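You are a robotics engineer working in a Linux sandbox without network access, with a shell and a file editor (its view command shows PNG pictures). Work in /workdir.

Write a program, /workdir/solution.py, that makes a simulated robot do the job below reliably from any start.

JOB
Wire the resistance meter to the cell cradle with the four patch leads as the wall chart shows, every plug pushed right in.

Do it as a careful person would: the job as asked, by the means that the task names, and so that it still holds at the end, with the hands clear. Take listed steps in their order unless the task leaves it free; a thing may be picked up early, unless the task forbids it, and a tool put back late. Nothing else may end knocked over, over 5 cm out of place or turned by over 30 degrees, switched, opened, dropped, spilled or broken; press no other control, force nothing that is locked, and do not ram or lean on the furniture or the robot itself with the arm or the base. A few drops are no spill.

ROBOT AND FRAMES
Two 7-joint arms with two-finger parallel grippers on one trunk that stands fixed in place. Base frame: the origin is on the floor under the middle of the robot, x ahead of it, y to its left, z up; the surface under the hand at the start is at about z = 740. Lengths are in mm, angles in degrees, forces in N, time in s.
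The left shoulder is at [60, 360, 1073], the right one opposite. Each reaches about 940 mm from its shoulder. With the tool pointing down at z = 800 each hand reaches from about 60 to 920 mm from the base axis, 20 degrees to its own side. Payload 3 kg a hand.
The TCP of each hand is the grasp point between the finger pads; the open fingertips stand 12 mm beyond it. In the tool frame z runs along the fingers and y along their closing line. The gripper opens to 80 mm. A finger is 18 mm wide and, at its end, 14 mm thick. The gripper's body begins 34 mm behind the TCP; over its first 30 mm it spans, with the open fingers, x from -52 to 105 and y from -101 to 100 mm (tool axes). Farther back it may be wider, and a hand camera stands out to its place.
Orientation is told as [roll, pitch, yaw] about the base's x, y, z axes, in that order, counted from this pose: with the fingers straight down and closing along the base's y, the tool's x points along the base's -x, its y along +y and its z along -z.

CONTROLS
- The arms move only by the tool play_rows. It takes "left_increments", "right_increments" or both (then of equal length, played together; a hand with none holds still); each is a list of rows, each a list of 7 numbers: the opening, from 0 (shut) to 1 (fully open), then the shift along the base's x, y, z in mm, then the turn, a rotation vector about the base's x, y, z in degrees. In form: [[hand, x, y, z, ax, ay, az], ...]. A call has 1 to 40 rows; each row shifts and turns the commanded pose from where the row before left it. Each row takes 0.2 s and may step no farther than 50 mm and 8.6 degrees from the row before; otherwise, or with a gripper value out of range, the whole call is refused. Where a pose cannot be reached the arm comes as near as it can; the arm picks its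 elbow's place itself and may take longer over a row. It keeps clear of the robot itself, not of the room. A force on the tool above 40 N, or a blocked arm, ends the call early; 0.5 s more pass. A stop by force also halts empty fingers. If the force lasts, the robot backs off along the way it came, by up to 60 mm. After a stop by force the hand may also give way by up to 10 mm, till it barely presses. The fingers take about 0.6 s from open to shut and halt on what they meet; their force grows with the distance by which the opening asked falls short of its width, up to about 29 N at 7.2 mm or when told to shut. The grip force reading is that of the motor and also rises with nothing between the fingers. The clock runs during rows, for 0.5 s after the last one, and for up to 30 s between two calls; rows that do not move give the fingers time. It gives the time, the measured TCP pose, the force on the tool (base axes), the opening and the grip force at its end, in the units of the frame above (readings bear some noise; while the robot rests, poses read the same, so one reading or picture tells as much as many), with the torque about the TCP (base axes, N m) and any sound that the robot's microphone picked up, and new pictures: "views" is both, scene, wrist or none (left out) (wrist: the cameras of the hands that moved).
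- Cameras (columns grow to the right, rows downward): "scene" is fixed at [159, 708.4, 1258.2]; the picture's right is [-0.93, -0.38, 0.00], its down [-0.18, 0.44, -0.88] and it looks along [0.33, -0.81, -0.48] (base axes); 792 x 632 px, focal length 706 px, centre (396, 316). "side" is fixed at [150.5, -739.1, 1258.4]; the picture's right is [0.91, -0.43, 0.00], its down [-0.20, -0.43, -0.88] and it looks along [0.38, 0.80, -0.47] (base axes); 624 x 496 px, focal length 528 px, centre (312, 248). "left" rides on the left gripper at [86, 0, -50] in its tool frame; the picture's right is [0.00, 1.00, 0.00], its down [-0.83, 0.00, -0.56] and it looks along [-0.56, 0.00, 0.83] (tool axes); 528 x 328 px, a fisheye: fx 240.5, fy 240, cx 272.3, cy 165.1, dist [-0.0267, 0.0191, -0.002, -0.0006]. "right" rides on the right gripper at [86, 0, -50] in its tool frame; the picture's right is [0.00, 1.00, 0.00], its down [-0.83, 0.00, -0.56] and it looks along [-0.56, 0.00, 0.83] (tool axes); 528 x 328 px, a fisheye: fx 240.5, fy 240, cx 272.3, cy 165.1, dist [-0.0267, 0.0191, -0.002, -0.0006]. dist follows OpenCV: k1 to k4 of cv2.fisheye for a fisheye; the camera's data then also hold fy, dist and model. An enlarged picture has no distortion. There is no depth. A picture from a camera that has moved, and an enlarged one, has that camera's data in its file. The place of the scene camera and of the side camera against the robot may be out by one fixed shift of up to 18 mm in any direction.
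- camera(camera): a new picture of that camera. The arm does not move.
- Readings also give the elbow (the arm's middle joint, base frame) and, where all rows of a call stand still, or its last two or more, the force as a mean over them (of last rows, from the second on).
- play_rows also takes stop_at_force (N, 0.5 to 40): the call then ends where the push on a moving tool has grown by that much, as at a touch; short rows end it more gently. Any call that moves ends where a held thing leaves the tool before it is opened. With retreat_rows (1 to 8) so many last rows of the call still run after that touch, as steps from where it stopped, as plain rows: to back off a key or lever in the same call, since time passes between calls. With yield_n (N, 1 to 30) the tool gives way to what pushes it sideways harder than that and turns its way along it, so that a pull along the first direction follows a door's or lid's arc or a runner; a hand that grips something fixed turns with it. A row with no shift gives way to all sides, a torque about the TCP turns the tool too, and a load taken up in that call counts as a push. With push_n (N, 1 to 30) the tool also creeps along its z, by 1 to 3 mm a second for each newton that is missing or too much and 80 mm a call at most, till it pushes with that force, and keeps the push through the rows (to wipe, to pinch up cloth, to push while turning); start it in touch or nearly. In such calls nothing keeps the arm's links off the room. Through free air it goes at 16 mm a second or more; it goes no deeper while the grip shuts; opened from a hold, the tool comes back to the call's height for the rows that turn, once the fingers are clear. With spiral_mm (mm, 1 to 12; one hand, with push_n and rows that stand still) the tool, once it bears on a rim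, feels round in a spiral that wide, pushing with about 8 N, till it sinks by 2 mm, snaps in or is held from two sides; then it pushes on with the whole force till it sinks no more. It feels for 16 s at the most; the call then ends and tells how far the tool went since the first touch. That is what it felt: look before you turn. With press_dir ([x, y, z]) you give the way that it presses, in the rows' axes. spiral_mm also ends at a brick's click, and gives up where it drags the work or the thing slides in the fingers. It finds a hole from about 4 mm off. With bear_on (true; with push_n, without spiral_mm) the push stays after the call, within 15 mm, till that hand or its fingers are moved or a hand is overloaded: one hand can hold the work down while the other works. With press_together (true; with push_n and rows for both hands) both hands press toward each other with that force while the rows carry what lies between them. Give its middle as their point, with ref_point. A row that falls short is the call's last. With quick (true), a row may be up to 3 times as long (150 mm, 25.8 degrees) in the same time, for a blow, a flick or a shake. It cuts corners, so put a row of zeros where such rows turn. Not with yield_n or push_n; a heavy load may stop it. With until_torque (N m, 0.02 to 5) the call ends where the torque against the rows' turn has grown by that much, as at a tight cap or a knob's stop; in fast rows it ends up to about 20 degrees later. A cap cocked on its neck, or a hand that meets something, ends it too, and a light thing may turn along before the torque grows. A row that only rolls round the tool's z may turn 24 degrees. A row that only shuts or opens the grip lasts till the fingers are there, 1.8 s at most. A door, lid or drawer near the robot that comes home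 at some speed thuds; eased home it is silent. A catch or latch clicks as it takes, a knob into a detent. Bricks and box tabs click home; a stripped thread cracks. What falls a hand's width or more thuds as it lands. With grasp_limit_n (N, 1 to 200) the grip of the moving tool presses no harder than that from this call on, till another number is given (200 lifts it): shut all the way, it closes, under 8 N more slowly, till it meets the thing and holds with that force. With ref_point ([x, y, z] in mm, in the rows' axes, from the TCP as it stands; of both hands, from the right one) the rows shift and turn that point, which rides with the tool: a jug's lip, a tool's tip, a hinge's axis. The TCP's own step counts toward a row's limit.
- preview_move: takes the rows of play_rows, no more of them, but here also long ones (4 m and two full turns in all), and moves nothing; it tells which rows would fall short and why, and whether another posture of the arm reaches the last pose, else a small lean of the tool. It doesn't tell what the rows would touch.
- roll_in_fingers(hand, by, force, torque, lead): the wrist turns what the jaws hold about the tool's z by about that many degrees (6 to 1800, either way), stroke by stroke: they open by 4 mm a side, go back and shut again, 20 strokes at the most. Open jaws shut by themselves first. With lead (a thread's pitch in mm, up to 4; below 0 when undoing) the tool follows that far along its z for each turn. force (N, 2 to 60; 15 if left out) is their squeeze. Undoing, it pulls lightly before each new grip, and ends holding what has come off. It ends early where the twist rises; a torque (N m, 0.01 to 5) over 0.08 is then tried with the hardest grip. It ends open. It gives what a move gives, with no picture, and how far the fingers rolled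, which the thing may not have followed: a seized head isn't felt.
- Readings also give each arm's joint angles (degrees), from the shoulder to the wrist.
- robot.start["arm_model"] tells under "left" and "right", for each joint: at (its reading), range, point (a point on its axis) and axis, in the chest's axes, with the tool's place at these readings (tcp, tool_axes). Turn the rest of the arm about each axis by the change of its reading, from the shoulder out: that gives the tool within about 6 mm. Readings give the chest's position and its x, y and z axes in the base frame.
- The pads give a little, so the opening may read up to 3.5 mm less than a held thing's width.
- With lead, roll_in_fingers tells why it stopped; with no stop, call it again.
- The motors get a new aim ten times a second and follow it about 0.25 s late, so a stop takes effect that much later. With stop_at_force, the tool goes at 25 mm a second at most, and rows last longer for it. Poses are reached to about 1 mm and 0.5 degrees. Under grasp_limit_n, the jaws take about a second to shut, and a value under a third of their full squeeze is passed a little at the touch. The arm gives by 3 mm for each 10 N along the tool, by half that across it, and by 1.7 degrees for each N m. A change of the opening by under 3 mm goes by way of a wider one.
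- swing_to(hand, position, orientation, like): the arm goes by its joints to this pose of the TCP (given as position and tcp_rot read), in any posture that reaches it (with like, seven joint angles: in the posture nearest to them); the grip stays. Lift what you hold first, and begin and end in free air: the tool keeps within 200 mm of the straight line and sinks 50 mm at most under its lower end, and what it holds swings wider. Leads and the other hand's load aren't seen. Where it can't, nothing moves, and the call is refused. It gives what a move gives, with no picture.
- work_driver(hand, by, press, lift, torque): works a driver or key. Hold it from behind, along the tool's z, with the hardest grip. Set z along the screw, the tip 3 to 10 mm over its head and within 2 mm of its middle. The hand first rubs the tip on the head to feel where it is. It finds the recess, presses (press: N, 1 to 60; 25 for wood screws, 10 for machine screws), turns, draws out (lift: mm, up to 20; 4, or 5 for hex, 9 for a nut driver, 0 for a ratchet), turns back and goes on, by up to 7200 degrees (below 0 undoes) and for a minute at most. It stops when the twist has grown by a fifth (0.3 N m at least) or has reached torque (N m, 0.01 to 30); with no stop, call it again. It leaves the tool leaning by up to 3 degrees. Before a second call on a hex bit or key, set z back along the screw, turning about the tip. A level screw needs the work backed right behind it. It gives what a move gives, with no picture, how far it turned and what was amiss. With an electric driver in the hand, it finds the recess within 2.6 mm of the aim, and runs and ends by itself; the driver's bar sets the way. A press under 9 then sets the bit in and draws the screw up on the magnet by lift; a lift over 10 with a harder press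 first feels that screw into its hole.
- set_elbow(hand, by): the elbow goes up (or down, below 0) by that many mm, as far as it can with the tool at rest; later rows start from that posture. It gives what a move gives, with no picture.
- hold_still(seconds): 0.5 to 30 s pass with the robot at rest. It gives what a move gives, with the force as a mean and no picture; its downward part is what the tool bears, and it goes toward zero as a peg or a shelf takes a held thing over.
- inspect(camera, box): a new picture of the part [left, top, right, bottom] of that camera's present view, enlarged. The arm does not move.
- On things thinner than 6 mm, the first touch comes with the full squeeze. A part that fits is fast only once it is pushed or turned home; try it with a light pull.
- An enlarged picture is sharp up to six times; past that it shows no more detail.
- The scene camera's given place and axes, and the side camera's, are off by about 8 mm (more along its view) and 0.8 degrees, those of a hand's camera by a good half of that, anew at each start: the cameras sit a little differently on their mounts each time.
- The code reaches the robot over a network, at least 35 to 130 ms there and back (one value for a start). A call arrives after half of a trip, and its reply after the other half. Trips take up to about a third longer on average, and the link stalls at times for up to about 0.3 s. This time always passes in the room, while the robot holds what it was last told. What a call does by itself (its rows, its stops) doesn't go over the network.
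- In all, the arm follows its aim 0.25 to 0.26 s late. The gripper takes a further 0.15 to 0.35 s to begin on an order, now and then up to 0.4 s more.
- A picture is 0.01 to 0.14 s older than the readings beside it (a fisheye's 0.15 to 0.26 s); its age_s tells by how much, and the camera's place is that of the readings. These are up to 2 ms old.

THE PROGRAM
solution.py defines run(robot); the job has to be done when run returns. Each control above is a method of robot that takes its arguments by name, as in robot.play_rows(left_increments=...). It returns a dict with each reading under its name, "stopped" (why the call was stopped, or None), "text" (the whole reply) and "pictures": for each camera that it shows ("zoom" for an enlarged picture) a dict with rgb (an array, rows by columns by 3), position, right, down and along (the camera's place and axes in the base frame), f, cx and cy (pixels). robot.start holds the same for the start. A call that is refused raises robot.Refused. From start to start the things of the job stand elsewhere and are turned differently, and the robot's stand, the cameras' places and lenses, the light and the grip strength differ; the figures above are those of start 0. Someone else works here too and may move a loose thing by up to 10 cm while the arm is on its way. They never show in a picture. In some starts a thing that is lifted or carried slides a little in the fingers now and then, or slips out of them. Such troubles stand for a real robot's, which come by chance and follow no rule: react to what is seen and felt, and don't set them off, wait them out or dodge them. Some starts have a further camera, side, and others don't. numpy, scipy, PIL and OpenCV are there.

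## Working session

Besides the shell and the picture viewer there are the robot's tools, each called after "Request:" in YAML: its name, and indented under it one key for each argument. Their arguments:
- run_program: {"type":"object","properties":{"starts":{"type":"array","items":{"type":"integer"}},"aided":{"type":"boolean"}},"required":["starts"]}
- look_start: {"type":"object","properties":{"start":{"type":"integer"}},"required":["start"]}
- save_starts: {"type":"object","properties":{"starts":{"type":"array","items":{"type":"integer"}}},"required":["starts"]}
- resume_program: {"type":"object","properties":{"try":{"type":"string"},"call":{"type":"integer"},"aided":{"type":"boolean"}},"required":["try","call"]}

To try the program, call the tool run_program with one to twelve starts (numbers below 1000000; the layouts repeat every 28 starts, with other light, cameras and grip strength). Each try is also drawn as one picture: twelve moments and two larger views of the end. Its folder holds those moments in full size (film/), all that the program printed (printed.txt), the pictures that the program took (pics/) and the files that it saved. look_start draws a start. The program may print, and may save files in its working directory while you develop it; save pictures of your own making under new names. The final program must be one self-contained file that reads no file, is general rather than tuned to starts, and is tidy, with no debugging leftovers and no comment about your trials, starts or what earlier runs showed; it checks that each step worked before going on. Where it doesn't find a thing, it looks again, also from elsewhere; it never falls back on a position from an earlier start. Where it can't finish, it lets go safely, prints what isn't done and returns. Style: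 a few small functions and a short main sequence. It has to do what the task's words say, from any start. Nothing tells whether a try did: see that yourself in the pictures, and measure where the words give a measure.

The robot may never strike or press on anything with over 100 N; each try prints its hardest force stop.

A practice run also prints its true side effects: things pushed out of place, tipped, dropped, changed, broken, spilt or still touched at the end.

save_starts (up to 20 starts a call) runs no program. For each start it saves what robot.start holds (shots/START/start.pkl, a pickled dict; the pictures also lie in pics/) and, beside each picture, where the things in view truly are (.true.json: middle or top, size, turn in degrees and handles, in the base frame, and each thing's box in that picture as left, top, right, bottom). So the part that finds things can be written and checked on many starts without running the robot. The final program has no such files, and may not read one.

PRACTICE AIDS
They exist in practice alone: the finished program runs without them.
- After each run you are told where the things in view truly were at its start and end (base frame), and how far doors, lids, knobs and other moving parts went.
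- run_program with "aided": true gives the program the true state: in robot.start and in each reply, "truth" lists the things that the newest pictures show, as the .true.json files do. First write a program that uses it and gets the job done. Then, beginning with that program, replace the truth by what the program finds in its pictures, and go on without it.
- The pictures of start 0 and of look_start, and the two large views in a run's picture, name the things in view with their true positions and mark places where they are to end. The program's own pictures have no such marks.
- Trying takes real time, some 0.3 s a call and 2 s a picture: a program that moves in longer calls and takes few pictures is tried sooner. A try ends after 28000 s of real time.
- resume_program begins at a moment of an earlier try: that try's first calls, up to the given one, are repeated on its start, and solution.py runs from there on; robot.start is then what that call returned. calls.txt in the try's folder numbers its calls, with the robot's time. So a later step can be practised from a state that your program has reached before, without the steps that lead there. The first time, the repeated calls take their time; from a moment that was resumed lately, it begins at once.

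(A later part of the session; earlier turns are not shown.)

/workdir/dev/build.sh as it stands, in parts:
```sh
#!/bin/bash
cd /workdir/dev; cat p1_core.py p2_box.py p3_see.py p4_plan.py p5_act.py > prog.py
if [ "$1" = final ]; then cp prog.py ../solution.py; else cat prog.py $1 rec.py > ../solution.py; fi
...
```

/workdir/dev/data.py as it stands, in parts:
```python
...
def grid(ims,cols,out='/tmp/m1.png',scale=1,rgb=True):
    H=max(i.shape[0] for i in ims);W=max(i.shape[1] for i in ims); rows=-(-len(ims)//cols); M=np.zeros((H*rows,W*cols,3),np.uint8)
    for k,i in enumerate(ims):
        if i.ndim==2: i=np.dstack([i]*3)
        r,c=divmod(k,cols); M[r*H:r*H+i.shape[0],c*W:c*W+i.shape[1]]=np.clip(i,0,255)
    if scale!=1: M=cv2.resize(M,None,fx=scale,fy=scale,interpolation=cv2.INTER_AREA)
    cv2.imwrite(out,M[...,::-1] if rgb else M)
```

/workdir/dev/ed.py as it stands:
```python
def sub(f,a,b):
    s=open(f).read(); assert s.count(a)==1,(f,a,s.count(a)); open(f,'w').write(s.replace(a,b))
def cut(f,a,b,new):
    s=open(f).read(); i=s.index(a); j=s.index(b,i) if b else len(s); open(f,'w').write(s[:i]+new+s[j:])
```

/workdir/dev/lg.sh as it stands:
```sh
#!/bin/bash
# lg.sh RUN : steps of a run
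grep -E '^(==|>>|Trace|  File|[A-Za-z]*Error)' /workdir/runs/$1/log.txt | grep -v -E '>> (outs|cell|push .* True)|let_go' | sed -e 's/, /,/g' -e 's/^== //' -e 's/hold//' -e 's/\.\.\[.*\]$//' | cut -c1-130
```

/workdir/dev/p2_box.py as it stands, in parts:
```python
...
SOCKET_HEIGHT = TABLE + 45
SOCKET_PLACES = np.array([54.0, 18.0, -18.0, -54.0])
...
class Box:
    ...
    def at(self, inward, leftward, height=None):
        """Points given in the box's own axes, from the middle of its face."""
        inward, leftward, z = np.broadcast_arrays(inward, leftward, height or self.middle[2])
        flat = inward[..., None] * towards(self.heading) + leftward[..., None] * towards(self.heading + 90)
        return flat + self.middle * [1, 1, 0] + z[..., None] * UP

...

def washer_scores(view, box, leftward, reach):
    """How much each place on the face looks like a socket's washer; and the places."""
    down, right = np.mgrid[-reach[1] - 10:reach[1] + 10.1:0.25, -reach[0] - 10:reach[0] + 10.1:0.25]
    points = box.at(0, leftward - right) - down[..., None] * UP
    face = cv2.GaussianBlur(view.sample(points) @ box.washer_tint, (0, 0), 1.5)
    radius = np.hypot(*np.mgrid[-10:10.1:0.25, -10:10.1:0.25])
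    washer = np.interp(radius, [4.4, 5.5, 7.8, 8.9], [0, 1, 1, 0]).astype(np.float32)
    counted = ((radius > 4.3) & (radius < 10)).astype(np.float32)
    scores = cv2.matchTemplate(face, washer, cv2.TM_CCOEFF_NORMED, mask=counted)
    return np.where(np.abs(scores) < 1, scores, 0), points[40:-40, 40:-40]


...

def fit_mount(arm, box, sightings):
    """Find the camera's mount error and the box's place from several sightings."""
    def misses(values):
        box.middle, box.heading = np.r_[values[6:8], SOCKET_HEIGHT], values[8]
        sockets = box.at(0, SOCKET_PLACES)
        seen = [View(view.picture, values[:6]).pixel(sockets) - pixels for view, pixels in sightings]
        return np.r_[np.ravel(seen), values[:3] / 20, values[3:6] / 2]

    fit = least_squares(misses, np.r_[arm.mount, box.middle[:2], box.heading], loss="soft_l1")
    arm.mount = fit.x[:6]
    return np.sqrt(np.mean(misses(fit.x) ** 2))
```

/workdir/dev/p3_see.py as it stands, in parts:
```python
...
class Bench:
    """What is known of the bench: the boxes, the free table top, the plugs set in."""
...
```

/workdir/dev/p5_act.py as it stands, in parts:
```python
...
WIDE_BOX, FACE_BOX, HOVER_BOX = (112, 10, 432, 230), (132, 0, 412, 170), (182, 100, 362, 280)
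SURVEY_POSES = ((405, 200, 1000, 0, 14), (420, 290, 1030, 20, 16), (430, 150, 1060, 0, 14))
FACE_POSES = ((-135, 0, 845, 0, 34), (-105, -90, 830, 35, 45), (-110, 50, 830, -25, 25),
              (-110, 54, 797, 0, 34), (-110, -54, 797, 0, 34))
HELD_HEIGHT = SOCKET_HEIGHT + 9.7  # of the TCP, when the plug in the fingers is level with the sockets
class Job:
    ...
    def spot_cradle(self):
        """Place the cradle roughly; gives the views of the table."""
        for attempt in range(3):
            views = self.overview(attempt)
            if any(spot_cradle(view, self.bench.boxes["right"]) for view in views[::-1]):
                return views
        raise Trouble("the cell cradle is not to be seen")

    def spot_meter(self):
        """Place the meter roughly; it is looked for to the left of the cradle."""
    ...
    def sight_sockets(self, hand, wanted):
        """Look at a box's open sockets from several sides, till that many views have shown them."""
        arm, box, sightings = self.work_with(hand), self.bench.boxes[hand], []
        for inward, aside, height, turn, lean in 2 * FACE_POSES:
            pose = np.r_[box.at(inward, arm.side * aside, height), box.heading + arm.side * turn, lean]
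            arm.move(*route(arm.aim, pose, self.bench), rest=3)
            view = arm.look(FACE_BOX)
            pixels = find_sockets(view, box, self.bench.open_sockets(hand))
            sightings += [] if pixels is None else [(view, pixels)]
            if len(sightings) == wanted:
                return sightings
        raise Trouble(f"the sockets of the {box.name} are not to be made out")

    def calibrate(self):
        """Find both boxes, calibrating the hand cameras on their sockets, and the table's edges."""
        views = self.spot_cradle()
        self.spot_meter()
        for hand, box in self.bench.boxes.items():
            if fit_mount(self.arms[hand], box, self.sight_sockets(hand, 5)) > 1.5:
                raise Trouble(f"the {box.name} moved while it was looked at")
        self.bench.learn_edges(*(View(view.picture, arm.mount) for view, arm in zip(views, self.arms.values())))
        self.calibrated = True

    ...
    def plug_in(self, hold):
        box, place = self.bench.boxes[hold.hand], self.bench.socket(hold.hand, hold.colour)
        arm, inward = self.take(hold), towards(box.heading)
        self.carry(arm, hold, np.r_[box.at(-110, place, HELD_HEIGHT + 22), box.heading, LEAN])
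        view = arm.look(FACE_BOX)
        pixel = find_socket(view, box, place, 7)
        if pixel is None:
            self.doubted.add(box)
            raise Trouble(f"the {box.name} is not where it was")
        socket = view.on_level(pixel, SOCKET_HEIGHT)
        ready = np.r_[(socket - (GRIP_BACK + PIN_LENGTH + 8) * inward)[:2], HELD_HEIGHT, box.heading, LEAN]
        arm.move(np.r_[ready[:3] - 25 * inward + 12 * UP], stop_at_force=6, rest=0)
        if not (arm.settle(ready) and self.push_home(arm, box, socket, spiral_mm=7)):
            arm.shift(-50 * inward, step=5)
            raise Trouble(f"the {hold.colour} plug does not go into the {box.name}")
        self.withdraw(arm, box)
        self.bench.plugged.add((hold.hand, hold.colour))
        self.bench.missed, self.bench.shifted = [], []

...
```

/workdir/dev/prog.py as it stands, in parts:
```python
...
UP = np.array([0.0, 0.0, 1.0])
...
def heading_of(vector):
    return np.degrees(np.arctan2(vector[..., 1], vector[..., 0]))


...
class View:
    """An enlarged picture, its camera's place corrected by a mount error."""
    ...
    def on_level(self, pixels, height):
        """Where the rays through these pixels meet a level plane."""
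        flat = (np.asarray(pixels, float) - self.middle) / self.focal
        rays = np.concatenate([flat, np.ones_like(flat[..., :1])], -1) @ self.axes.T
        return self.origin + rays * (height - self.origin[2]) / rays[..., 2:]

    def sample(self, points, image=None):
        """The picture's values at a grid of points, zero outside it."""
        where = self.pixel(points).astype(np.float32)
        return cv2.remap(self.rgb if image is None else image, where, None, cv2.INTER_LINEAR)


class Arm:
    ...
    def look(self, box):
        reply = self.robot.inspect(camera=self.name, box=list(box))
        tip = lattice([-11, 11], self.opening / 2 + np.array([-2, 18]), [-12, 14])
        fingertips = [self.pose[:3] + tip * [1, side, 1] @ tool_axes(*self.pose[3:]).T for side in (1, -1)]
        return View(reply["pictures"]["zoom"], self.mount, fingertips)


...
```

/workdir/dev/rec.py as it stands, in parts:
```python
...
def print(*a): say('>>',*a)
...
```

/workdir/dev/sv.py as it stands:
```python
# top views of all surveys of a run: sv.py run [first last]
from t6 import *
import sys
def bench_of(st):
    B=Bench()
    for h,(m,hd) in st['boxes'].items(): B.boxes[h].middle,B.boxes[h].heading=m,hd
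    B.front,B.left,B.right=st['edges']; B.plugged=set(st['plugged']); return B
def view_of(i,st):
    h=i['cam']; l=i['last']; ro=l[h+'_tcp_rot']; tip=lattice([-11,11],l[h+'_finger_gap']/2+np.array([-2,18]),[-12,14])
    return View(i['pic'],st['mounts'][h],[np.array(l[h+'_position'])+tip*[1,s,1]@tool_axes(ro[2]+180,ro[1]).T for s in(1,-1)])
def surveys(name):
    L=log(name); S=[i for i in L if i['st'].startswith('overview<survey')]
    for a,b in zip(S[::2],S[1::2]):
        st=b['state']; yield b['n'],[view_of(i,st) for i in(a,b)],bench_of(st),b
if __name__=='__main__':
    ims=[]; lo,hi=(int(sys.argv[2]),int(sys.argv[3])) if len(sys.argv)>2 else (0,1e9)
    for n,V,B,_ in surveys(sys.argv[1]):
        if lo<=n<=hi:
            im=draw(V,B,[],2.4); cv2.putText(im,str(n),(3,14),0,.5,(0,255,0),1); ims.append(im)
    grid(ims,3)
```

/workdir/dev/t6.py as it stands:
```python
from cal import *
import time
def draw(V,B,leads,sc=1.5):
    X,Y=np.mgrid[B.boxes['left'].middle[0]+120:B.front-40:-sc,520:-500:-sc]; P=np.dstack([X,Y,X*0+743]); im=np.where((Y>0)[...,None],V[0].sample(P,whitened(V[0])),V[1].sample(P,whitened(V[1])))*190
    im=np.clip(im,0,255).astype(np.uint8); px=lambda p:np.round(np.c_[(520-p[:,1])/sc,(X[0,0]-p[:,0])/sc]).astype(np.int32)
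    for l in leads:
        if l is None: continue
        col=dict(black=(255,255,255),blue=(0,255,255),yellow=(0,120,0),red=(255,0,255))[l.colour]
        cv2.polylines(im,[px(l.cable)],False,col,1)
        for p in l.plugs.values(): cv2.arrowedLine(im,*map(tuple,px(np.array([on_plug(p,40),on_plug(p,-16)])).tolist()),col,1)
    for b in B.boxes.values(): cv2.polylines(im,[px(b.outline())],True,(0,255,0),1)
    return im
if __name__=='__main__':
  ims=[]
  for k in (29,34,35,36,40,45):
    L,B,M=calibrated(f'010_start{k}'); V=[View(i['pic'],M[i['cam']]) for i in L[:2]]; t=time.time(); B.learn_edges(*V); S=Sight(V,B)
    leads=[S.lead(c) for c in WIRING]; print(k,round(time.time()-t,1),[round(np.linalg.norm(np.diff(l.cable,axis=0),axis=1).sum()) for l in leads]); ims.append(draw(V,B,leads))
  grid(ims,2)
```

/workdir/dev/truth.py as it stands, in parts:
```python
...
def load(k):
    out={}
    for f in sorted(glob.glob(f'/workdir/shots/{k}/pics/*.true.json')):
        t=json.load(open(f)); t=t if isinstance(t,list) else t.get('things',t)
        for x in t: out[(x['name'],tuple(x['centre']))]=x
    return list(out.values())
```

View /tmp/m1.png

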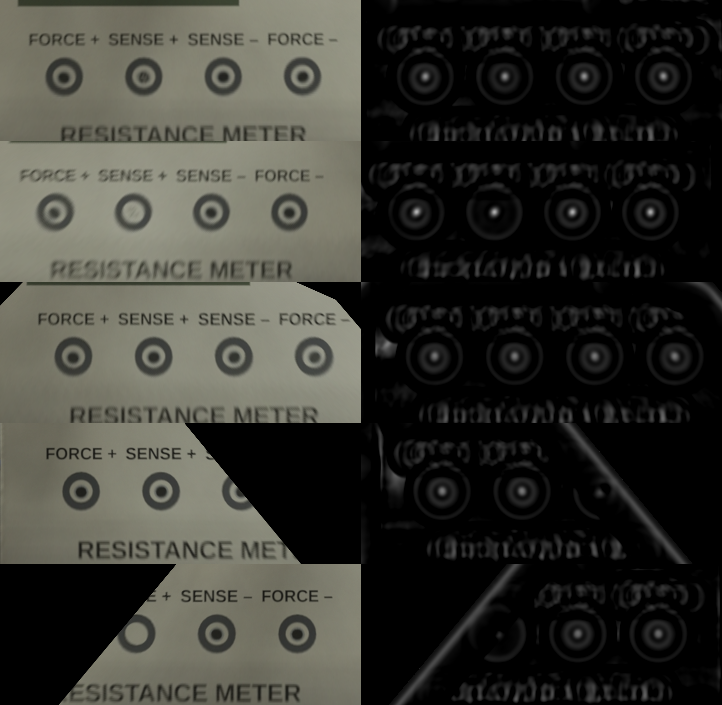

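```bash
cd /workdir/dev; mkdir -p old3; cp p?_*.py old3/; cat > /tmp/e.py <<'E'
import sys; sys.path.insert(0,'/workdir/dev')
from ed import *
cut('p2_box.py','def washer_scores','def fit_mount','''def washer_scores(view, box, inward, leftward, reach):
    """How much each place near a point of the face looks like a socket's washer; and the places."""
    down, right = np.mgrid[-reach[1] - 10:reach[1] + 10.1:0.25, -reach[0] - 10:reach[0] + 10.1:0.25]
    points = box.at(inward, leftward - right) - down[..., None] * UP
    face = cv2.GaussianBlur(view.sample(points) @ box.washer_tint, (0, 0), 1.5)
    radius = np.hypot(*np.mgrid[-10:10.1:0.25, -10:10.1:0.25])
    washer = np.interp(radius, [4.4, 5.5, 7.8, 8.9], [0, 1, 1, 0]).astype(np.float32)
    counted = ((radius > 4.3) & (radius < 10)).astype(np.float32)
    scores = cv2.matchTemplate(face, washer, cv2.TM_CCOEFF_NORMED, mask=counted)
    return np.where(np.abs(scores) < 1, scores, 0), points[40:-40, 40:-40]


def peak(view, scores, points):
    """The best score and its pixel."""
    weights = np.maximum(scores - 0.9 * scores.max(), 1e-9)
    return np.r_[scores.max(), view.pixel(np.tensordot(weights, points, 2) / weights.sum())]


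def find_socket(view, box, leftward):
    """The place of the socket near this point of the face, or None."""
    score, *pixel = peak(view, *washer_scores(view, box, 0, leftward, (7, 7)))
    return view.on_level(pixel, SOCKET_HEIGHT) if score > 0.5 else None


def socket_row(view, box, places, inward):
    """The scores and pixels of the best row of sockets on a face that stands that much farther back."""
    scores, points = washer_scores(view, box, inward, 0, (90, 35))
    spread = cv2.dilate(scores, np.ones((25, 33), np.uint8)) + 0.1 * scores
    total = sum(np.roll(spread, int(4 * place), axis=1) for place in places)[12:-12, 232:-232]
    row, column = np.unravel_index(total.argmax(), total.shape)
    windows = [np.s_[row:row + 25, column + 216 - int(4 * place):column + 249 - int(4 * place)] for place in places]
    return np.array([peak(view, scores[window], points[window]) for window in windows])


def find_sockets(view, box, places):
    """Move the box to where the picture shows these open sockets; their pixels, or None."""
    rows = [socket_row(view, box, places, inward) for inward in range(-15, 16, 3)]
    best = max(rows, key=lambda row: row[:, 0].sum())
    if best[:, 0].min() < 0.55:
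        return None
    sockets = view.on_level(best[:, 1:], SOCKET_HEIGHT)
    if len(places) > 2:
        box.heading = heading_of(sockets[0] - sockets[-1]) - 90
    box.middle = box.middle + (sockets - box.at(0, places)).mean(0)
    return best[:, 1:]


''')
sub('p5_act.py','''FACE_POSES = ((-135, 0, 845, 0, 34), (-105, -90, 830, 35, 45), (-110, 50, 830, -25, 25),
              (-110, 54, 797, 0, 34), (-110, -54, 797, 0, 34))''','''FACE_POSES = ((-135, 0, 845, 0, 34), (-105, -90, 830, 35, 45), (-110, 50, 830, -25, 25), (-110, 0, 802, 0, 34))''')
sub('p5_act.py','self.sight_sockets(hand, 5)','self.sight_sockets(hand, 4)')
sub('p5_act.py','''        view = arm.look(FACE_BOX)
        pixel = find_socket(view, box, place, 7)
        if pixel is None:''','''        socket = find_socket(arm.look(FACE_BOX), box, place)
        if socket is None:''')
sub('p5_act.py','''        socket = view.on_level(pixel, SOCKET_HEIGHT)
''','')
E
python3 /tmp/e.py; cat > c2.py <<'E'
from sv import *
import sys,os,time
for name in sys.argv[1:]:
    L=log(name); B=Bench(); meter,cradle=B.boxes.values(); Z=np.zeros(6)
    spot_cradle(View(L[1]['pic'],Z),cradle); spot_meter(View(L[2]['pic'],Z),meter)
    tr={t['name']:t for i in L[:14] for t in (i['truth'] or [])}
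    for h,b in B.boxes.items():
        S=[];o=[]; t=time.time()
        I=[i for i in L[:26] if i['st']=='sight_sockets<calibrate' and i['cam']==h][:3]
        for i in I:
            v=View(i['pic'],Z); R=[socket_row(v,b,SOCKET_PLACES,d) for d in range(-15,16,3)]; k=int(np.argmax([r[:,0].sum() for r in R])); o.append((k*3-15,round(R[k][:,0].min(),2)))
            p=find_sockets(v,b,SOCKET_PLACES)
            if p is not None: S.append((v,p))
        if not S: continue
        arm=types.SimpleNamespace(mount=Z); e=fit_mount(arm,b,S); T=tr['resistance meter' if h=='left' else 'cell cradle']
        print(name,h,o,'rms',round(e,2),'mount',arm.mount,'centre',b.at(50,0)[:2]-T['centre'][:2],round(b.heading-T['yaw']-90,1),round(time.time()-t,1))
E
python3 c2.py 019_start0 019_start2 019_start5 019_start8 020_start6 020_start17 2>&1 | sed 's/np.float64//g'
```

```text
020_start6 left [(-9, (0.97)), (-9, (0.96)), (-6, (0.97))] rms 0.15 mount [-3.6  -3.04 10.76 -0.19  0.21  0.25] centre [1.25 0.78] -0.1 5.7
020_start17 left [(3, (0.98)), (3, (0.98)), (3, (0.98))] rms 0.11 mount [ 0.66  1.16 -8.97 -0.32  0.28  0.31] centre [-0.98  0.85] -0.2 5.9
020_start17 right [(0, (0.96)), (0, (0.94)), (-3, (0.95))] rms 0.18 mount [ 0.37  6.53 -1.17  0.33  0.1   0.8 ] centre [-1.63 -1.17] 0.2 5.0
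```

```bash
cd /workdir/dev; sed -i "s/i\['st'\]=='sight_sockets<calibrate'/i['st'].split('<')[0] in('sight_sockets','measure','locate','calibrate') and i['n']>7/" c2.py; sed -i 's/best\[:, 0\].min() < 0.55/best[:, 0].min() < 0.6/' p2_box.py; grep -m8 ' pic ' ../runs/019_start0/log.txt; python3 c2.py 019_start0 019_start2 019_start5 019_start8 020_start2 020_start8 2>&1 | sed 's/np.float64//g'
```

```text
#3 pic left overview<spot_boxes<find_boxes
#4 pic right overview<spot_boxes<find_boxes
#6 pic left spot_boxes<find_boxes
#9 pic left sight_sockets<find_boxes
#11 pic left sight_sockets<find_boxes
#13 pic left sight_sockets<find_boxes
#15 pic left sight_sockets<find_boxes
#17 pic left sight_sockets<find_boxes
019_start0 left [(-3, (0.97)), (3, (0.97)), (-6, (0.97))] rms 0.12 mount [-4.07  2.44 -2.69  0.11 -0.03 -0.18] centre [ 0.5  -0.67] -0.2 4.3
019_start0 right [(0, (0.94)), (0, (0.91)), (-3, (0.93))] rms 0.14 mount [ 2.76 -1.76 -0.31 -0.34  0.22 -1.07] centre [-0.09  0.87] 0.8 4.6
019_start2 left [(-6, (0.97)), (-3, (0.97)), (-3, (0.98))] rms 0.17 mount [-0.37 -3.94  4.03 -0.19  0.18  0.01] centre [ 0.44 -0.72] -0.3 4.8
019_start2 right [(0, (0.93)), (3, (0.91)), (-3, (0.95))] rms 0.15 mount [ 1.39 -0.11 -1.76  0.14  0.67 -0.12] centre [-0.11  0.13] -0.0 4.7
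019_start5 left [(-3, (0.98)), (0, (0.98)), (-3, (0.98))] rms 0.1 mount [-1.69 -2.98 -0.42  0.34  0.19 -0.53] centre [0.23 1.32] 0.3 4.9
019_start5 right [(-3, (0.95)), (-3, (0.91)), (-3, (0.89))] rms 0.09 mount [ 1.73  4.25  1.29 -0.16  0.14  0.03] centre [-0.93  0.1 ] 0.0 4.4
019_start8 left [(0, (0.97)), (0, (0.95)), (3, (0.98))] rms 0.06 mount [ 1.6  -0.28 -2.41 -0.2   0.37 -0.07] centre [0.65 0.31] -0.1 3.8
019_start8 right [(0, (0.92)), (0, (0.96)), (0, (0.89))] rms 0.08 mount [-1.74 -2.64 -4.34  0.18 -0.02 -0.15] centre [-0.52 -0.75] 0.2 3.7
020_start2 left [(-6, (0.97)), (-3, (0.96)), (-3, (0.97))] rms 0.12 mount [-0.33 -3.77  3.98 -0.24  0.15  0.09] centre [ 0.25 -0.8 ] -0.4 4.1
020_start2 right [(0, (0.95)), (3, (0.91)), (-3, (0.95))] rms 0.28 mount [-0.22  1.3  -0.69  0.72  0.83  0.8 ] centre [-0.26 -0.71] -0.9 4.9
020_start8 left [(0, (0.97)), (0, (0.95)), (3, (0.97))] rms 0.1 mount [ 0.89 -0.22 -2.43 -0.25  0.5   0.13] centre [0.5  0.32] -0.2 4.7
020_start8 right [(0, (0.94)), (0, (0.92)), (0, (0.89))] rms 0.13 mount [-1.59 -2.64 -4.28  0.31 -0.11  0.05] centre [-0.16 -1.16] 0.0 4.9
```

```bash
cd /workdir/dev; ./lg.sh 020_start8; echo; ./lg.sh 020_start17 | head -20; grep -n -A26 -m1 '== .* unhook' ../runs/020_start8/log.txt | cut -c1-190
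```

```text
#36 touch right cradle 0 31.040354343412183 782.0
#51 touch right cradle 0 66.62127265065071 782.0
#73 unhook cradle (blue,right,[488,-300,755,-104,15],s=-10) [305,-265,795,-100,15]
>> the right hand did not get to [ 487. -300.  810.]
#98 unhook cradle (blue,right,[485,-304,755,-108,15],s=-10) [305,-265,795,-100,15]
>> the right hand did not get to [ 486. -305.  810.]
#124 shift_plug (red,left,[418,330,755,86,15],s=527) [347,-120,1255,90,15]
#152 shift_plug (red,right,[360,-153,757,-78,15],s=13) [374,-148,797,-10,15]
#178 plug_in (red,left,[347,312,756,79,34],s=0)
#208 unhook cradle (blue,right,[483,-308,755,-108,15],s=-10) [305,-265,795,-100,15]
>> the right hand did not get to [ 486. -304.  809.]
#227 unhook cradle (blue,right,[488,-299,755,-108,15],s=5) [317,-235,795,-90,15]
>> the right hand did not get to [ 488. -298.  809.]
#252 plug_in (red,right,[371,-150,756,-32,34],s=0)
#281 unhook cradle (blue,right,[486,-298,755,-110,15],s=13) [309,-257,795,-100,15]
>> the right hand did not get to [ 487. -295.  811.]
#299 unhook cradle (blue,right,[486,-304,755,-113,15],s=13) [309,-257,795,-100,15]
>> the right hand did not get to [ 487. -304.  810.]
#321 shift_plug (black,left,[344,220,753,92,0],s=13) [317,182,793,90,0]
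#342 shift_plug (blue,left,[393,200,755,118,-15],s=-10) [295,130,795,100,-15]
>> the left hand did not get to [295. 130. 795.]
>> the cradle has been moved
#371 plug_in (black,right,[352,-291,756,-88,34],s=0)
#392 plug_in (black,left,[317,182,756,131,34],s=0)
#413 plug_in (yellow,left,[284,309,756,88,34],s=0)
#433 plug_in (yellow,right,[272,-209,756,-62,34],s=0)
>> no lead can be taken
>> no lead can be taken
>> no lead can be taken
>> no lead can be taken
>> no lead can be taken
>> no lead can be taken
>> no lead can be taken
>> no lead can be taken
>> no lead can be taken
>> no lead can be taken
>> no lead can be taken
>> no lead can be taken
>> no lead can be taken
>> no lead can be taken
>> no lead can be taken
>> no lead can be taken
>> no lead can be taken
>> no lead can be taken
>> no lead can be taken
>> no lead can be taken
>> no lead can be taken
>> no lead can be taken
>> no lead can be taken
>> no lead can be taken
>> no lead can be taken
>> Not done: [('meter','blue'),('cradle','blue')]

#36 touch right cradle 0 0.9900162104097843 782.0
#60 unhook cradle (blue,right,[498,-317,755,-94,15],s=13) [357,-287,795,-90,15]
>> the right hand did not get to [ 498. -318.  809.]
#78 unhook cradle (blue,right,[496,-328,755,-86,15],s=13) [357,-287,795,-90,15]
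>> the right hand did not get to [ 494. -323.  809.]
#96 shift_plug (blue,right,[493,-334,756,-80,30],s=527) [347,120,1256,-90,30]
>> the right hand did not get to [ 347.  120. 1256.]
>> the cradle has been moved
#121 touch right cradle 0 -59.554352302688606 782.0
#139 unhook cradle (blue,right,[488,-298,753,-105,15],s=54) [347,-6,843,-90,15]
>> the right hand did not get to [ 488. -298.  809.]
#155 unhook cradle (blue,right,[469,-300,753,-111,15],s=55) [347,-5,843,-90,15]
>> the right hand did not get to [ 469. -299.  809.]
>> the cradle has been moved
#178 touch right cradle 0 -9.05535515229346 782.0
#196 shift_plug (red,left,[441,346,755,86,15],s=527) [347,30,1255,90,15]
#215 shift_plug (blue,left,[378,111,757,118,-15],s=527) [347,-135,1257,90,-15]
>> the left hand did not get to [ 347. -135. 1257.]
#233 shift_plug (blue,left,[374,121,755,139,0],s=527) [347,-135,1255,90,0]
>> the left hand did not get to [ 347. -135. 1255.]
80:== #73 unhook cradle hold(blue,right,[488, -300, 755, -104, 15],s=-10) [305, -265, 795, -100, 15]..[305, -265, 755, -100, 15]
81-#74 t126 l [470.2,470.6,929.5] h60 l20 F[0,0,0] g80.2 q[5,-10,-21,157,-45,25,-96] e1398 work_with<take<unhook  
82-#75 t130 r [489.1,-299.0,810.0] h-104 l15 F[0,0,-1] g59.7 q[19,15,-9,144,-24,29,-44] e1354 travel<take<unhook  
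83-#76 pic right take<unhook
84-#77 t132 r [487.9,-300.8,768.9] h-103 l15 F[0,0,0] g19.9 q[19,22,-10,143,-26,24,-41] e1338 take<unhook  
85-#78 t135 r [487.7,-300.5,755.0] h-103 l15 F[0,0,0] g19.9 q[20,25,-10,142,-27,22,-40] e1323 take<unhook  
86-#79 t136 r [487.7,-300.5,755.0] h-103 l15 F[0,0,0] g2.6 q[20,25,-10,142,-27,22,-40] e1323 grip<take<unhook  
87-#80 t138 r [488.1,-297.8,778.8] h-103 l15 F[1,3,-2] g2.5 q[19,20,-9,143,-26,25,-42] e1338 carry<unhook  STOP  F changed by as much as was asked; the commanded pose now l
88-#81 t139 r [487.5,-297.6,794.7] h-104 l7 F[1,3,-1] g2.5 q[11,17,-3,147,-16,19,-53] e1355 travel<carry<unhook  STOP  F changed by as much as was asked; the commanded pose now l
89->> the right hand did not get to [ 487. -300.  810.]
90-== #81 let_go
91-#82 t141 r [487.2,-298.5,798.9] h-103 l15 F[2,9,-5] g2.5 q[18,17,-8,144,-25,27,-43] e1350 let_go  
92-#83 t143 r [485.6,-302.6,770.2] h-104 l15 F[0,-3,3] g2.5 q[18,22,-9,143,-27,24,-41] e1334 put_down<let_go  
93-#84 t145 r [486.9,-301.8,756.3] h-104 l15 F[-1,-3,3] g2.5 q[18,24,-9,142,-28,22,-40] e1329 put_down<let_go  
94-#85 t146 r [487.1,-301.0,755.1] h-104 l15 F[0,-1,1] g19.4 q[18,25,-9,142,-28,22,-40] e1328 grip<put_down<let_go  
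95-#86 t147 r [485.8,-301.3,806.6] h-104 l15 F[0,0,0] g19.4 q[17,15,-7,145,-26,28,-43] e1358 put_down<let_go  
96-#87 t152 r [403.1,-200.2,999.9] h-0 l14 F[0,0,0] g80.0 q[37,-30,-12,163,-21,36,-138] e1384 look_down<overview<survey  
97-#88 t154 l [406.1,197.9,1000.0] h-0 l14 F[0,-1,0] g80.2 q[41,-30,-16,162,-24,36,-136] e1386 look_down<overview<survey  
98-#89 pic left overview<survey
99-#90 pic right overview<survey
100->> cell 1.6
101->> outs {}
102-#91 t158 l [423.0,289.7,1030.2] h20 l16 F[0,0,0] g80.2 q[29,-37,-17,162,-28,43,-127] e1374 look_down<overview<survey  
103-#92 t159 r [418.9,-290.5,1029.5] h-20 l16 F[0,-1,0] g80.0 q[25,-38,-13,163,-25,43,-129] e1376 look_down<overview<survey  
104-#93 pic left overview<survey
105-#94 pic right overview<survey
106->> cell 1.2
```

```bash
cd /workdir/dev; cat > /tmp/v.py <<'E'
import sys; sys.path.insert(0,'/workdir/dev')
import os; os.chdir('/workdir/dev')
from sv import *
ims=[]
for name in('020_start8','020_start17'):
    L=log(name); ims.append(np.array(L[1]['pic']['rgb']))
    n,V,B,i=next(surveys(name)); ims.append(np.array(V[1].picture['rgb']))
    print(name,n,[(t['name'],t['centre'],t.get('yaw'),t.get('tilt'),t.get('size')) for t in i['truth'] if 'cradle' in t['name'] or 'blue b' in t['name'] or 'blue p' in t['name']])
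grid(ims,2,scale=1.4)
E
python3 /tmp/v.py
```

```text
020_start8 69 [('blue patch lead', [484.0, -24.0, 742.0], None, None, None), ('blue banana plug', [434.0, 229.0, 746.0], 7.0, 90, [12.0, 12.0, 54.0]), ('blue banana plug', [494.0, -279.0, 746.0], -12.0, 90, [12.0, 12.0, 54.0]), ('cell cradle', [536.0, -120.0, 795.0], -90.0, 0, [184.0, 100.0, 110.0])]
020_start17 56 [('blue patch lead', [485.0, -64.0, 743.0], None, None, None), ('blue banana plug', [404.0, 177.0, 746.0], 24.0, 90, [12.0, 12.0, 54.0]), ('blue banana plug', [499.0, -318.0, 746.0], -4.0, 90, [12.0, 12.0, 54.0]), ('cell cradle', [536.0, -127.0, 795.0], -90.0, 0, [184.0, 100.0, 110.0])]
```

View /tmp/m1.png

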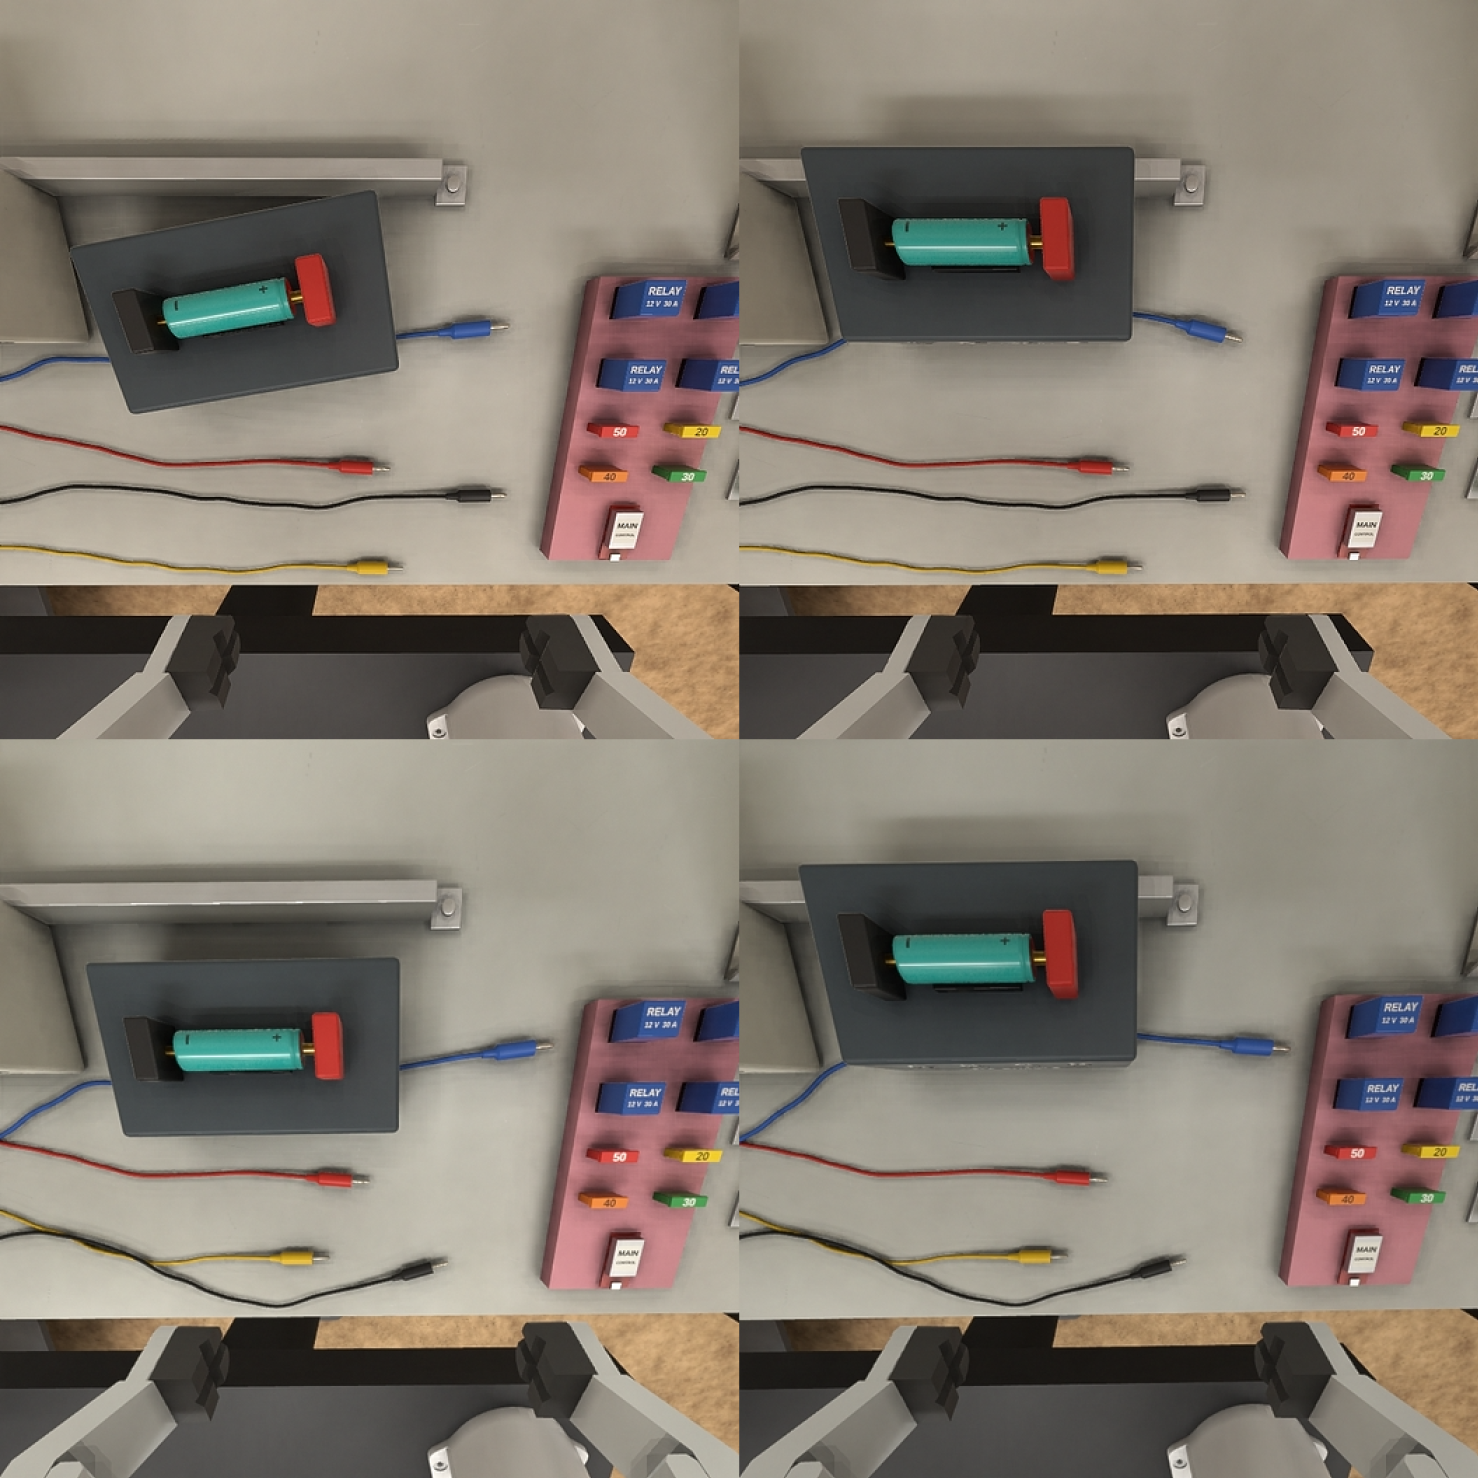

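```bash
cd /workdir/dev; grep -n -A24 -m1 '== .* unhook' ../runs/019_start8/log.txt | cut -c1-150 | tail -17; grep -A14 -m1 '== .* touch' ../runs/020_start17/log.txt | cut -c1-120; head -c 1500 ../runs/020_start8/calls.txt; cat ../shots/6/pics/*scene*.true.json | python3 -c "
import json,sys
d=json.load(sys.stdin); d=d if isinstance(d,list) else d.get('things',d)
for t in d: print({k:v for k,v in t.items() if k!='box'})" | grep -E 'blue|meter|cradle'
```

```text
92-#83 t142 l [441.3,-53.4,889.9] h5 l34 F[0,0,1] g0.0 q[-6,29,59,129,-85,49,-61] travel<touch_face<unhook  
93->> the left hand did not get to [439. -75. 800.]
94-== #83 let_go
95-#84 t144 r [490.0,-290.7,786.9] h-101 l15 F[0,4,-3] g2.4 q[35,21,-22,144,-15,24,-50] let_go  STOP stopped in row 3 (right hand): the force on the t
96-#85 t145 r [490.9,-295.9,770.0] h-102 l15 F[0,3,0] g2.4 q[33,24,-21,143,-14,22,-51] put_down<let_go  
97-#86 t147 r [491.2,-297.0,762.8] h-101 l15 F[1,0,-1] g2.4 q[33,25,-21,143,-14,21,-51] put_down<let_go  STOP stopped in row 5 (right hand): the force
98-#87 t148 r [491.2,-297.0,762.8] h-101 l15 F[0,0,0] g19.5 q[33,25,-21,143,-14,21,-51] grip<put_down<let_go  
99-#88 t149 r [490.7,-297.0,813.5] h-102 l15 F[0,0,-2] g19.5 q[34,16,-22,145,-17,28,-51] put_down<let_go  
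100-#89 t153 l [468.4,472.1,928.8] h60 l20 F[1,0,0] g0.0 q[-36,-11,21,158,-30,20,-107] work_with<back_cradle  
101-== #89 touch_face right cradle 0 782.0
102-#90 t157 r [441.0,-119.9,890.6] h2 l34 F[0,0,0] g0.0 q[41,2,-13,150,-101,14,-56] travel<touch_face<back_cradle  
103-#91 t162 r [441.2,-117.2,782.5] h2 l34 F[0,0,0] g0.0 q[41,22,-9,140,-130,17,-22] travel<touch_face<back_cradle  
104-#92 t166 r [466.5,-117.8,781.9] h2 l34 F[0,0,0] g0.0 q[39,24,-10,136,-130,15,-23] touch_face<back_cradle  STOP stopped in row 15 (right hand): the
105-#93 t168 r [469.4,-115.7,781.9] h3 l33 F[-18,2,2] g0.0 q[40,24,-11,135,-128,14,-26] back_cradle  
106-#94 t170 r [469.5,-115.6,781.8] h2 l33 F[-20,2,2] g0.0 q[40,24,-11,135,-128,14,-26] back_cradle  
107-#95 t172 r [433.9,-117.4,782.1] h2 l34 F[0,0,0] g0.0 q[41,21,-8,141,-129,18,-22] back_cradle  
108-#96 t174 r [348.6,-116.0,844.4] h-0 l34 F[0,0,0] g0.0 q[47,1,-7,158,-107,22,-36] sight_sockets<back_cradle  
== #36 touch right cradle 0 0.9900162104097843 782.0
#37 t59 r [402.3,-128.9,781.7] h0 l34 F[0,-1,0] g0.0 q[7,19,25,149,-125,30,-29] e1344 travel<touch<back_cradle  
#38 t63 r [428.4,-128.6,782.2] h0 l34 F[0,-1,-1] g0.0 q[6,21,24,145,-125,28,-32] e1340 touch<back_cradle  STOP  F change
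#39 t65 r [446.2,-127.3,781.5] h1 l34 F[-10,0,0] g0.0 q[6,23,23,142,-125,26,-35] e1336 back_cradle  
#40 t68 r [461.7,-127.2,782.3] h1 l34 F[-12,0,0] g0.0 q[5,24,22,140,-124,26,-37] e1328 back_cradle  
#41 t70 r [471.4,-126.8,781.5] h1 l33 F[-15,0,1] g0.0 q[5,25,21,139,-124,25,-38] e1327 back_cradle  
#42 t72 r [471.4,-126.8,781.5] h1 l33 F[-20,-1,2] g0.0 q[5,25,21,139,-123,25,-38] e1327 back_cradle  
#43 t74 r [436.0,-128.9,781.7] h1 l34 F[0,0,0] g0.0 q[6,22,23,144,-125,27,-33] e1338 back_cradle  
#44 t76 r [403.9,-200.1,999.6] h0 l14 F[0,0,0] g79.8 q[34,-30,-9,163,-18,35,-140] e1387 look_down<overview<spot_cradle  
#45 t79 l [404.3,199.4,1001.8] h0 l14 F[0,-1,0] g80.0 q[45,-32,-20,162,-27,38,-134] e1384 look_down<overview<spot_cradle
#46 pic left overview<spot_cradle<find_again
#47 pic right overview<spot_cradle<find_again
#48 t82 l [469.7,471.3,931.4] h60 l20 F[0,0,0] g80.0 q[10,-11,-26,157,-46,25,-96] e1397 work_with<sight_sockets<find_aga
#49 t84 r [349.1,-125.5,845.7] h-0 l34 F[0,0,-1] g79.8 q[-15,1,53,159,-109,22,-36] e1386 sight_sockets<find_again  
#50 pic right sight_sockets<find_again
1 5.6 s play_rows
2 11.1 s play_rows
3 11.2 s inspect
4 11.2 s inspect
5 13.7 s play_rows
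6 13.7 s inspect
7 16.1 s play_rows
8 17.9 s play_rows
9 17.9 s inspect
10 20.4 s play_rows
11 20.4 s inspect
12 23.7 s play_rows
13 23.7 s inspect
14 26.0 s play_rows
15 26.1 s inspect
16 28.1 s play_rows
17 28.1 s inspect
18 30.0 s play_rows
19 30.1 s inspect
20 32.5 s play_rows
21 32.6 s inspect
22 36.3 s play_rows
23 39.7 s play_rows
24 39.7 s inspect
25 42.2 s play_rows
26 42.2 s inspect
27 45.9 s play_rows
28 45.9 s inspect
29 48.2 s play_rows
30 48.2 s inspect
31 50.4 s play_rows
32 50.4 s inspect
33 52.5 s play_rows
34 52.5 s inspect
35 55.0 s play_rows
36 55.0 s inspect
37 58.6 s play_rows
38 62.1 s play_rows
39 64.5 s play_rows
40 66.8 s play_rows
41 69.2 s play_rows
42 70.9 s play_rows
43 73.9 s play_rows
44 76.6 s play_rows
45 76.7 s inspect
46 76.7 s inspect
47 79.3 s play_rows
48 82.6 s play_rows
49 82.7 s inspect
50 85.2 s play_rows
51 85.2 s inspect
52 88.3 s play_rows
53 92.0 s play_rows
54 94.4 s play_rows
55 96.7 s play_rows
56 98.4 s play_rows
57 101.0 s play_rows
58 103.7 s play_rows
59 103.8 s inspect
60 103.8 s inspect
61 106.4 s play_rows
62 108.8 s play_rows
63 108.9 s inspect
64 111.4 s play_rows
65 111.4 s inspect
66 114.1 s play_rows
67 116.8 s play_rows
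68 116.9 s inspect
69 116.9 s inspect
70 120.0 s play_rows
71 121.8 s play_rows
72 121.8 s inspect
73 121.9 s inspect
74 125.8 s play_rows
75 129.6 s play_rows
76 129.6 s inspect
77 132.4 s play_rows
78 134.6 {'name': 'blue patch lead', 'centre': [496.0, 49.0, 742.0], 'corners': [[455.0, -180.0, 746.0], [455.0, -180.0, 746.0], [534.0, 277.0, 746.0], [534.0, 277.0, 746.0]], 'top_z': 746.0}
{'name': 'blue banana plug', 'centre': [539.0, 304.0, 746.0], 'size': [12.0, 12.0, 54.0], 'yaw': -10.0, 'tilt': 90, 'foot_top_z': [738.0, 753.0]}
{'name': 'blue banana plug', 'centre': [450.0, -207.0, 746.0], 'size': [12.0, 12.0, 54.0], 'yaw': -10.0, 'tilt': 90, 'foot_top_z': [738.0, 753.0]}
{'name': 'cell cradle', 'centre': [535.0, -180.0, 795.0], 'size': [184.0, 100.0, 110.0], 'yaw': -90.0, 'tilt': 0, 'foot_top_z': [740.0, 850.0]}
{'name': 'resistance meter', 'centre': [535.0, 70.0, 798.0], 'size': [184.0, 100.0, 115.0], 'yaw': -90.0, 'tilt': 0, 'foot_top_z': [740.0, 856.0]}
{'name': 'blue relay', 'centre': [513.0, -443.0, 773.0], 'size': [28.0, 22.0, 42.0], 'yaw': -90.0, 'tilt': 0, 'foot_top_z': [752.0, 794.0]}
{'name': 'blue relay', 'centre': [463.0, -443.0, 773.0], 'size': [28.0, 22.0, 42.0], 'yaw': -90.0, 'tilt': 0, 'foot_top_z': [752.0, 794.0]}
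```

```bash
cd /workdir/dev; grep -B7 -A3 'push .* False' ../runs/020_start2/log.txt | cut -c1-200; grep -h -B1 '>> push .* True' ../runs/020_start2/log.txt ../runs/019_start0/log.txt | grep -v '^--' | cut -c1-230 | head -16; tail -30 ../runs/020_start2/log.txt | grep outs
```

```text
#279 t612 r [373.1,-135.1,817.7] h0 l34 F[0,0,0] g10.3 q[-8,10,42,156,-118,28,-34] e1371 travel<carry<plug_in  
#280 pic right plug_in
#281 t615 r [414.2,-136.2,808.9] h0 l34 F[0,0,0] g10.3 q[-9,16,38,150,-120,29,-38] e1356 plug_in  
#282 t617 r [439.2,-135.8,796.3] h0 l34 F[0,0,0] g10.3 q[-9,21,36,146,-122,30,-40] e1346 plug_in  
#283 t618 r [441.5,-134.1,794.5] h0 l34 F[0,0,0] g10.3 q[-9,22,36,146,-122,30,-40] e1343 plug_in  
#284 t619 r [439.7,-135.0,794.3] h0 l34 F[0,0,0] g10.3 q[-9,22,36,146,-122,30,-40] e1340 plug_in  
#285 t630 r [463.2,-136.8,795.1] h2 l33 F[-6,0,0] g10.4 q[-8,23,34,142,-121,28,-45] e1336 push_home<plug_in  STOP  it sank and bears again, or is held from two sides; the com
>> push cradle False 1.4
#286 t630 r [463.0,-137.1,795.0] h2 l34 F[5,1,-1] g10.3 q[-9,24,34,142,-124,28,-42] e1337 withdraw<plug_in  
#287 t632 r [463.1,-137.1,794.9] h2 l34 F[0,0,0] g19.3 q[-9,24,34,142,-124,28,-42] e1337 grip<withdraw<plug_in  
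#288 t633 r [435.8,-136.8,836.1] h2 l33 F[0,0,0] g19.3 q[-10,12,36,148,-117,22,-44] e1365 withdraw<plug_in  
--
#322 t705 l [375.2,175.0,816.0] h-0 l34 F[0,0,0] g10.4 q[-82,-31,131,172,10,-33,-132] e1320 travel<carry<plug_in  
#323 pic left plug_in
#324 t708 l [414.5,173.4,805.3] h-0 l34 F[0,0,0] g10.4 q[-89,-35,130,166,0,-33,-128] e1300 plug_in  
#325 t710 l [440.1,174.1,795.6] h-0 l34 F[0,0,0] g10.4 q[-95,-38,132,162,-4,-33,-127] e1284 plug_in  
#326 t711 l [441.0,172.4,794.1] h-0 l34 F[0,0,0] g10.4 q[-95,-39,132,161,-4,-33,-126] e1284 plug_in  
#327 t712 l [442.2,174.7,794.9] h-0 l34 F[0,0,0] g10.4 q[-96,-38,132,161,-4,-33,-126] e1286 plug_in  
#328 t725 l [442.2,174.6,795.0] h-0 l34 F[0,0,0] g10.4 q[-96,-38,132,161,-4,-33,-126] e1286 push_home<plug_in  
>> push meter False 23.1
#329 t726 l [440.5,174.3,796.1] h-0 l34 F[0,0,0] g10.4 q[-95,-38,132,161,-4,-33,-126] e1289 plug_in  
>> the red plug does not go into the meter
== #329 let_go
#145 t339 l [466.1,65.7,794.3] h-1 l33 F[-5,1,-1] g10.5 q[-94,-38,144,146,26,-17,-147] e1282 push_home<plug_in ['heard: snap'] STOP  it sank and bears again, or is held from two sides; the com
>> push meter True -1.0
#185 t420 r [465.7,-63.5,794.5] h-0 l33 F[-5,1,0] g10.6 q[-2,29,36,136,-111,33,-48] e1320 push_home<plug_in ['heard: snap'] STOP  it sank and bears again, or is held from two sides; the com
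>> push cradle True -1.1
#225 t503 r [465.0,-98.9,794.9] h0 l33 F[-5,-2,0] g10.3 q[6,24,25,139,-113,26,-45] e1333 push_home<plug_in ['heard: snap'] STOP  it sank and bears again, or is held from two sides; the com
>> push cradle True -0.5
#263 t578 l [463.3,102.0,796.8] h-1 l33 F[-6,0,1] g10.3 q[-94,-36,138,152,7,-21,-133] e1290 push_home<plug_in ['heard: snap'] STOP  it sank and bears again, or is held from two sides; the com
>> push meter True 2.0
#305 t673 l [463.1,138.2,794.3] h-1 l34 F[-4,2,0] g10.2 q[-96,-38,135,155,1,-26,-130] e1290 push_home<plug_in ['heard: snap'] STOP  it sank and bears again, or is held from two sides; the com
>> push meter True 2.2
#352 t778 l [464.9,174.2,795.0] h-1 l33 F[-5,1,-1] g10.5 q[-102,-36,135,158,-4,-30,-132] e1291 push_home<plug_in ['heard: snap'] STOP  it sank and bears again, or is held from two sides; the com
>> push meter True 0.3
#373 t816 r [465.0,-172.0,795.2] h-1 l33 F[-5,-1,1] g10.4 q[-20,24,40,145,-125,29,-44] e1337 push_home<plug_in ['heard: snap'] STOP  it sank and bears again, or is held from two sides; the com
>> push cradle True -0.6
#112 t279 l [512.7,51.8,794.6] h0 l33 F[-5,2,0] g10.6 q[21,28,12,128,-104,22,-51] push_home<plug_in ['heard: snap'] STOP stopped in row 3 (left hand): it sank and bears ag
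>> push meter True 3.2
>> outs {('left', 'black'): np.float64(-3.5), ('right', 'black'): np.float64(-3.5), ('left', 'blue'): np.float64(0.5), ('right', 'blue'): np.float64(-0.5), ('left', 'yellow'): np.float64(-0.5), ('right', 'yellow'): np.float64(0.5), ('left', 'red'): np.float64(-0.5)}
>> outs {('left', 'black'): np.float64(-4.0), ('right', 'black'): np.float64(-3.0), ('left', 'blue'): np.float64(0.5), ('right', 'blue'): np.float64(-0.5), ('left', 'yellow'): np.float64(-1.0), ('right', 'yellow'): np.float64(1.0), ('left', 'red'): np.float64(0.0), ('right', 'red'): np.float64(-1.0)}
```

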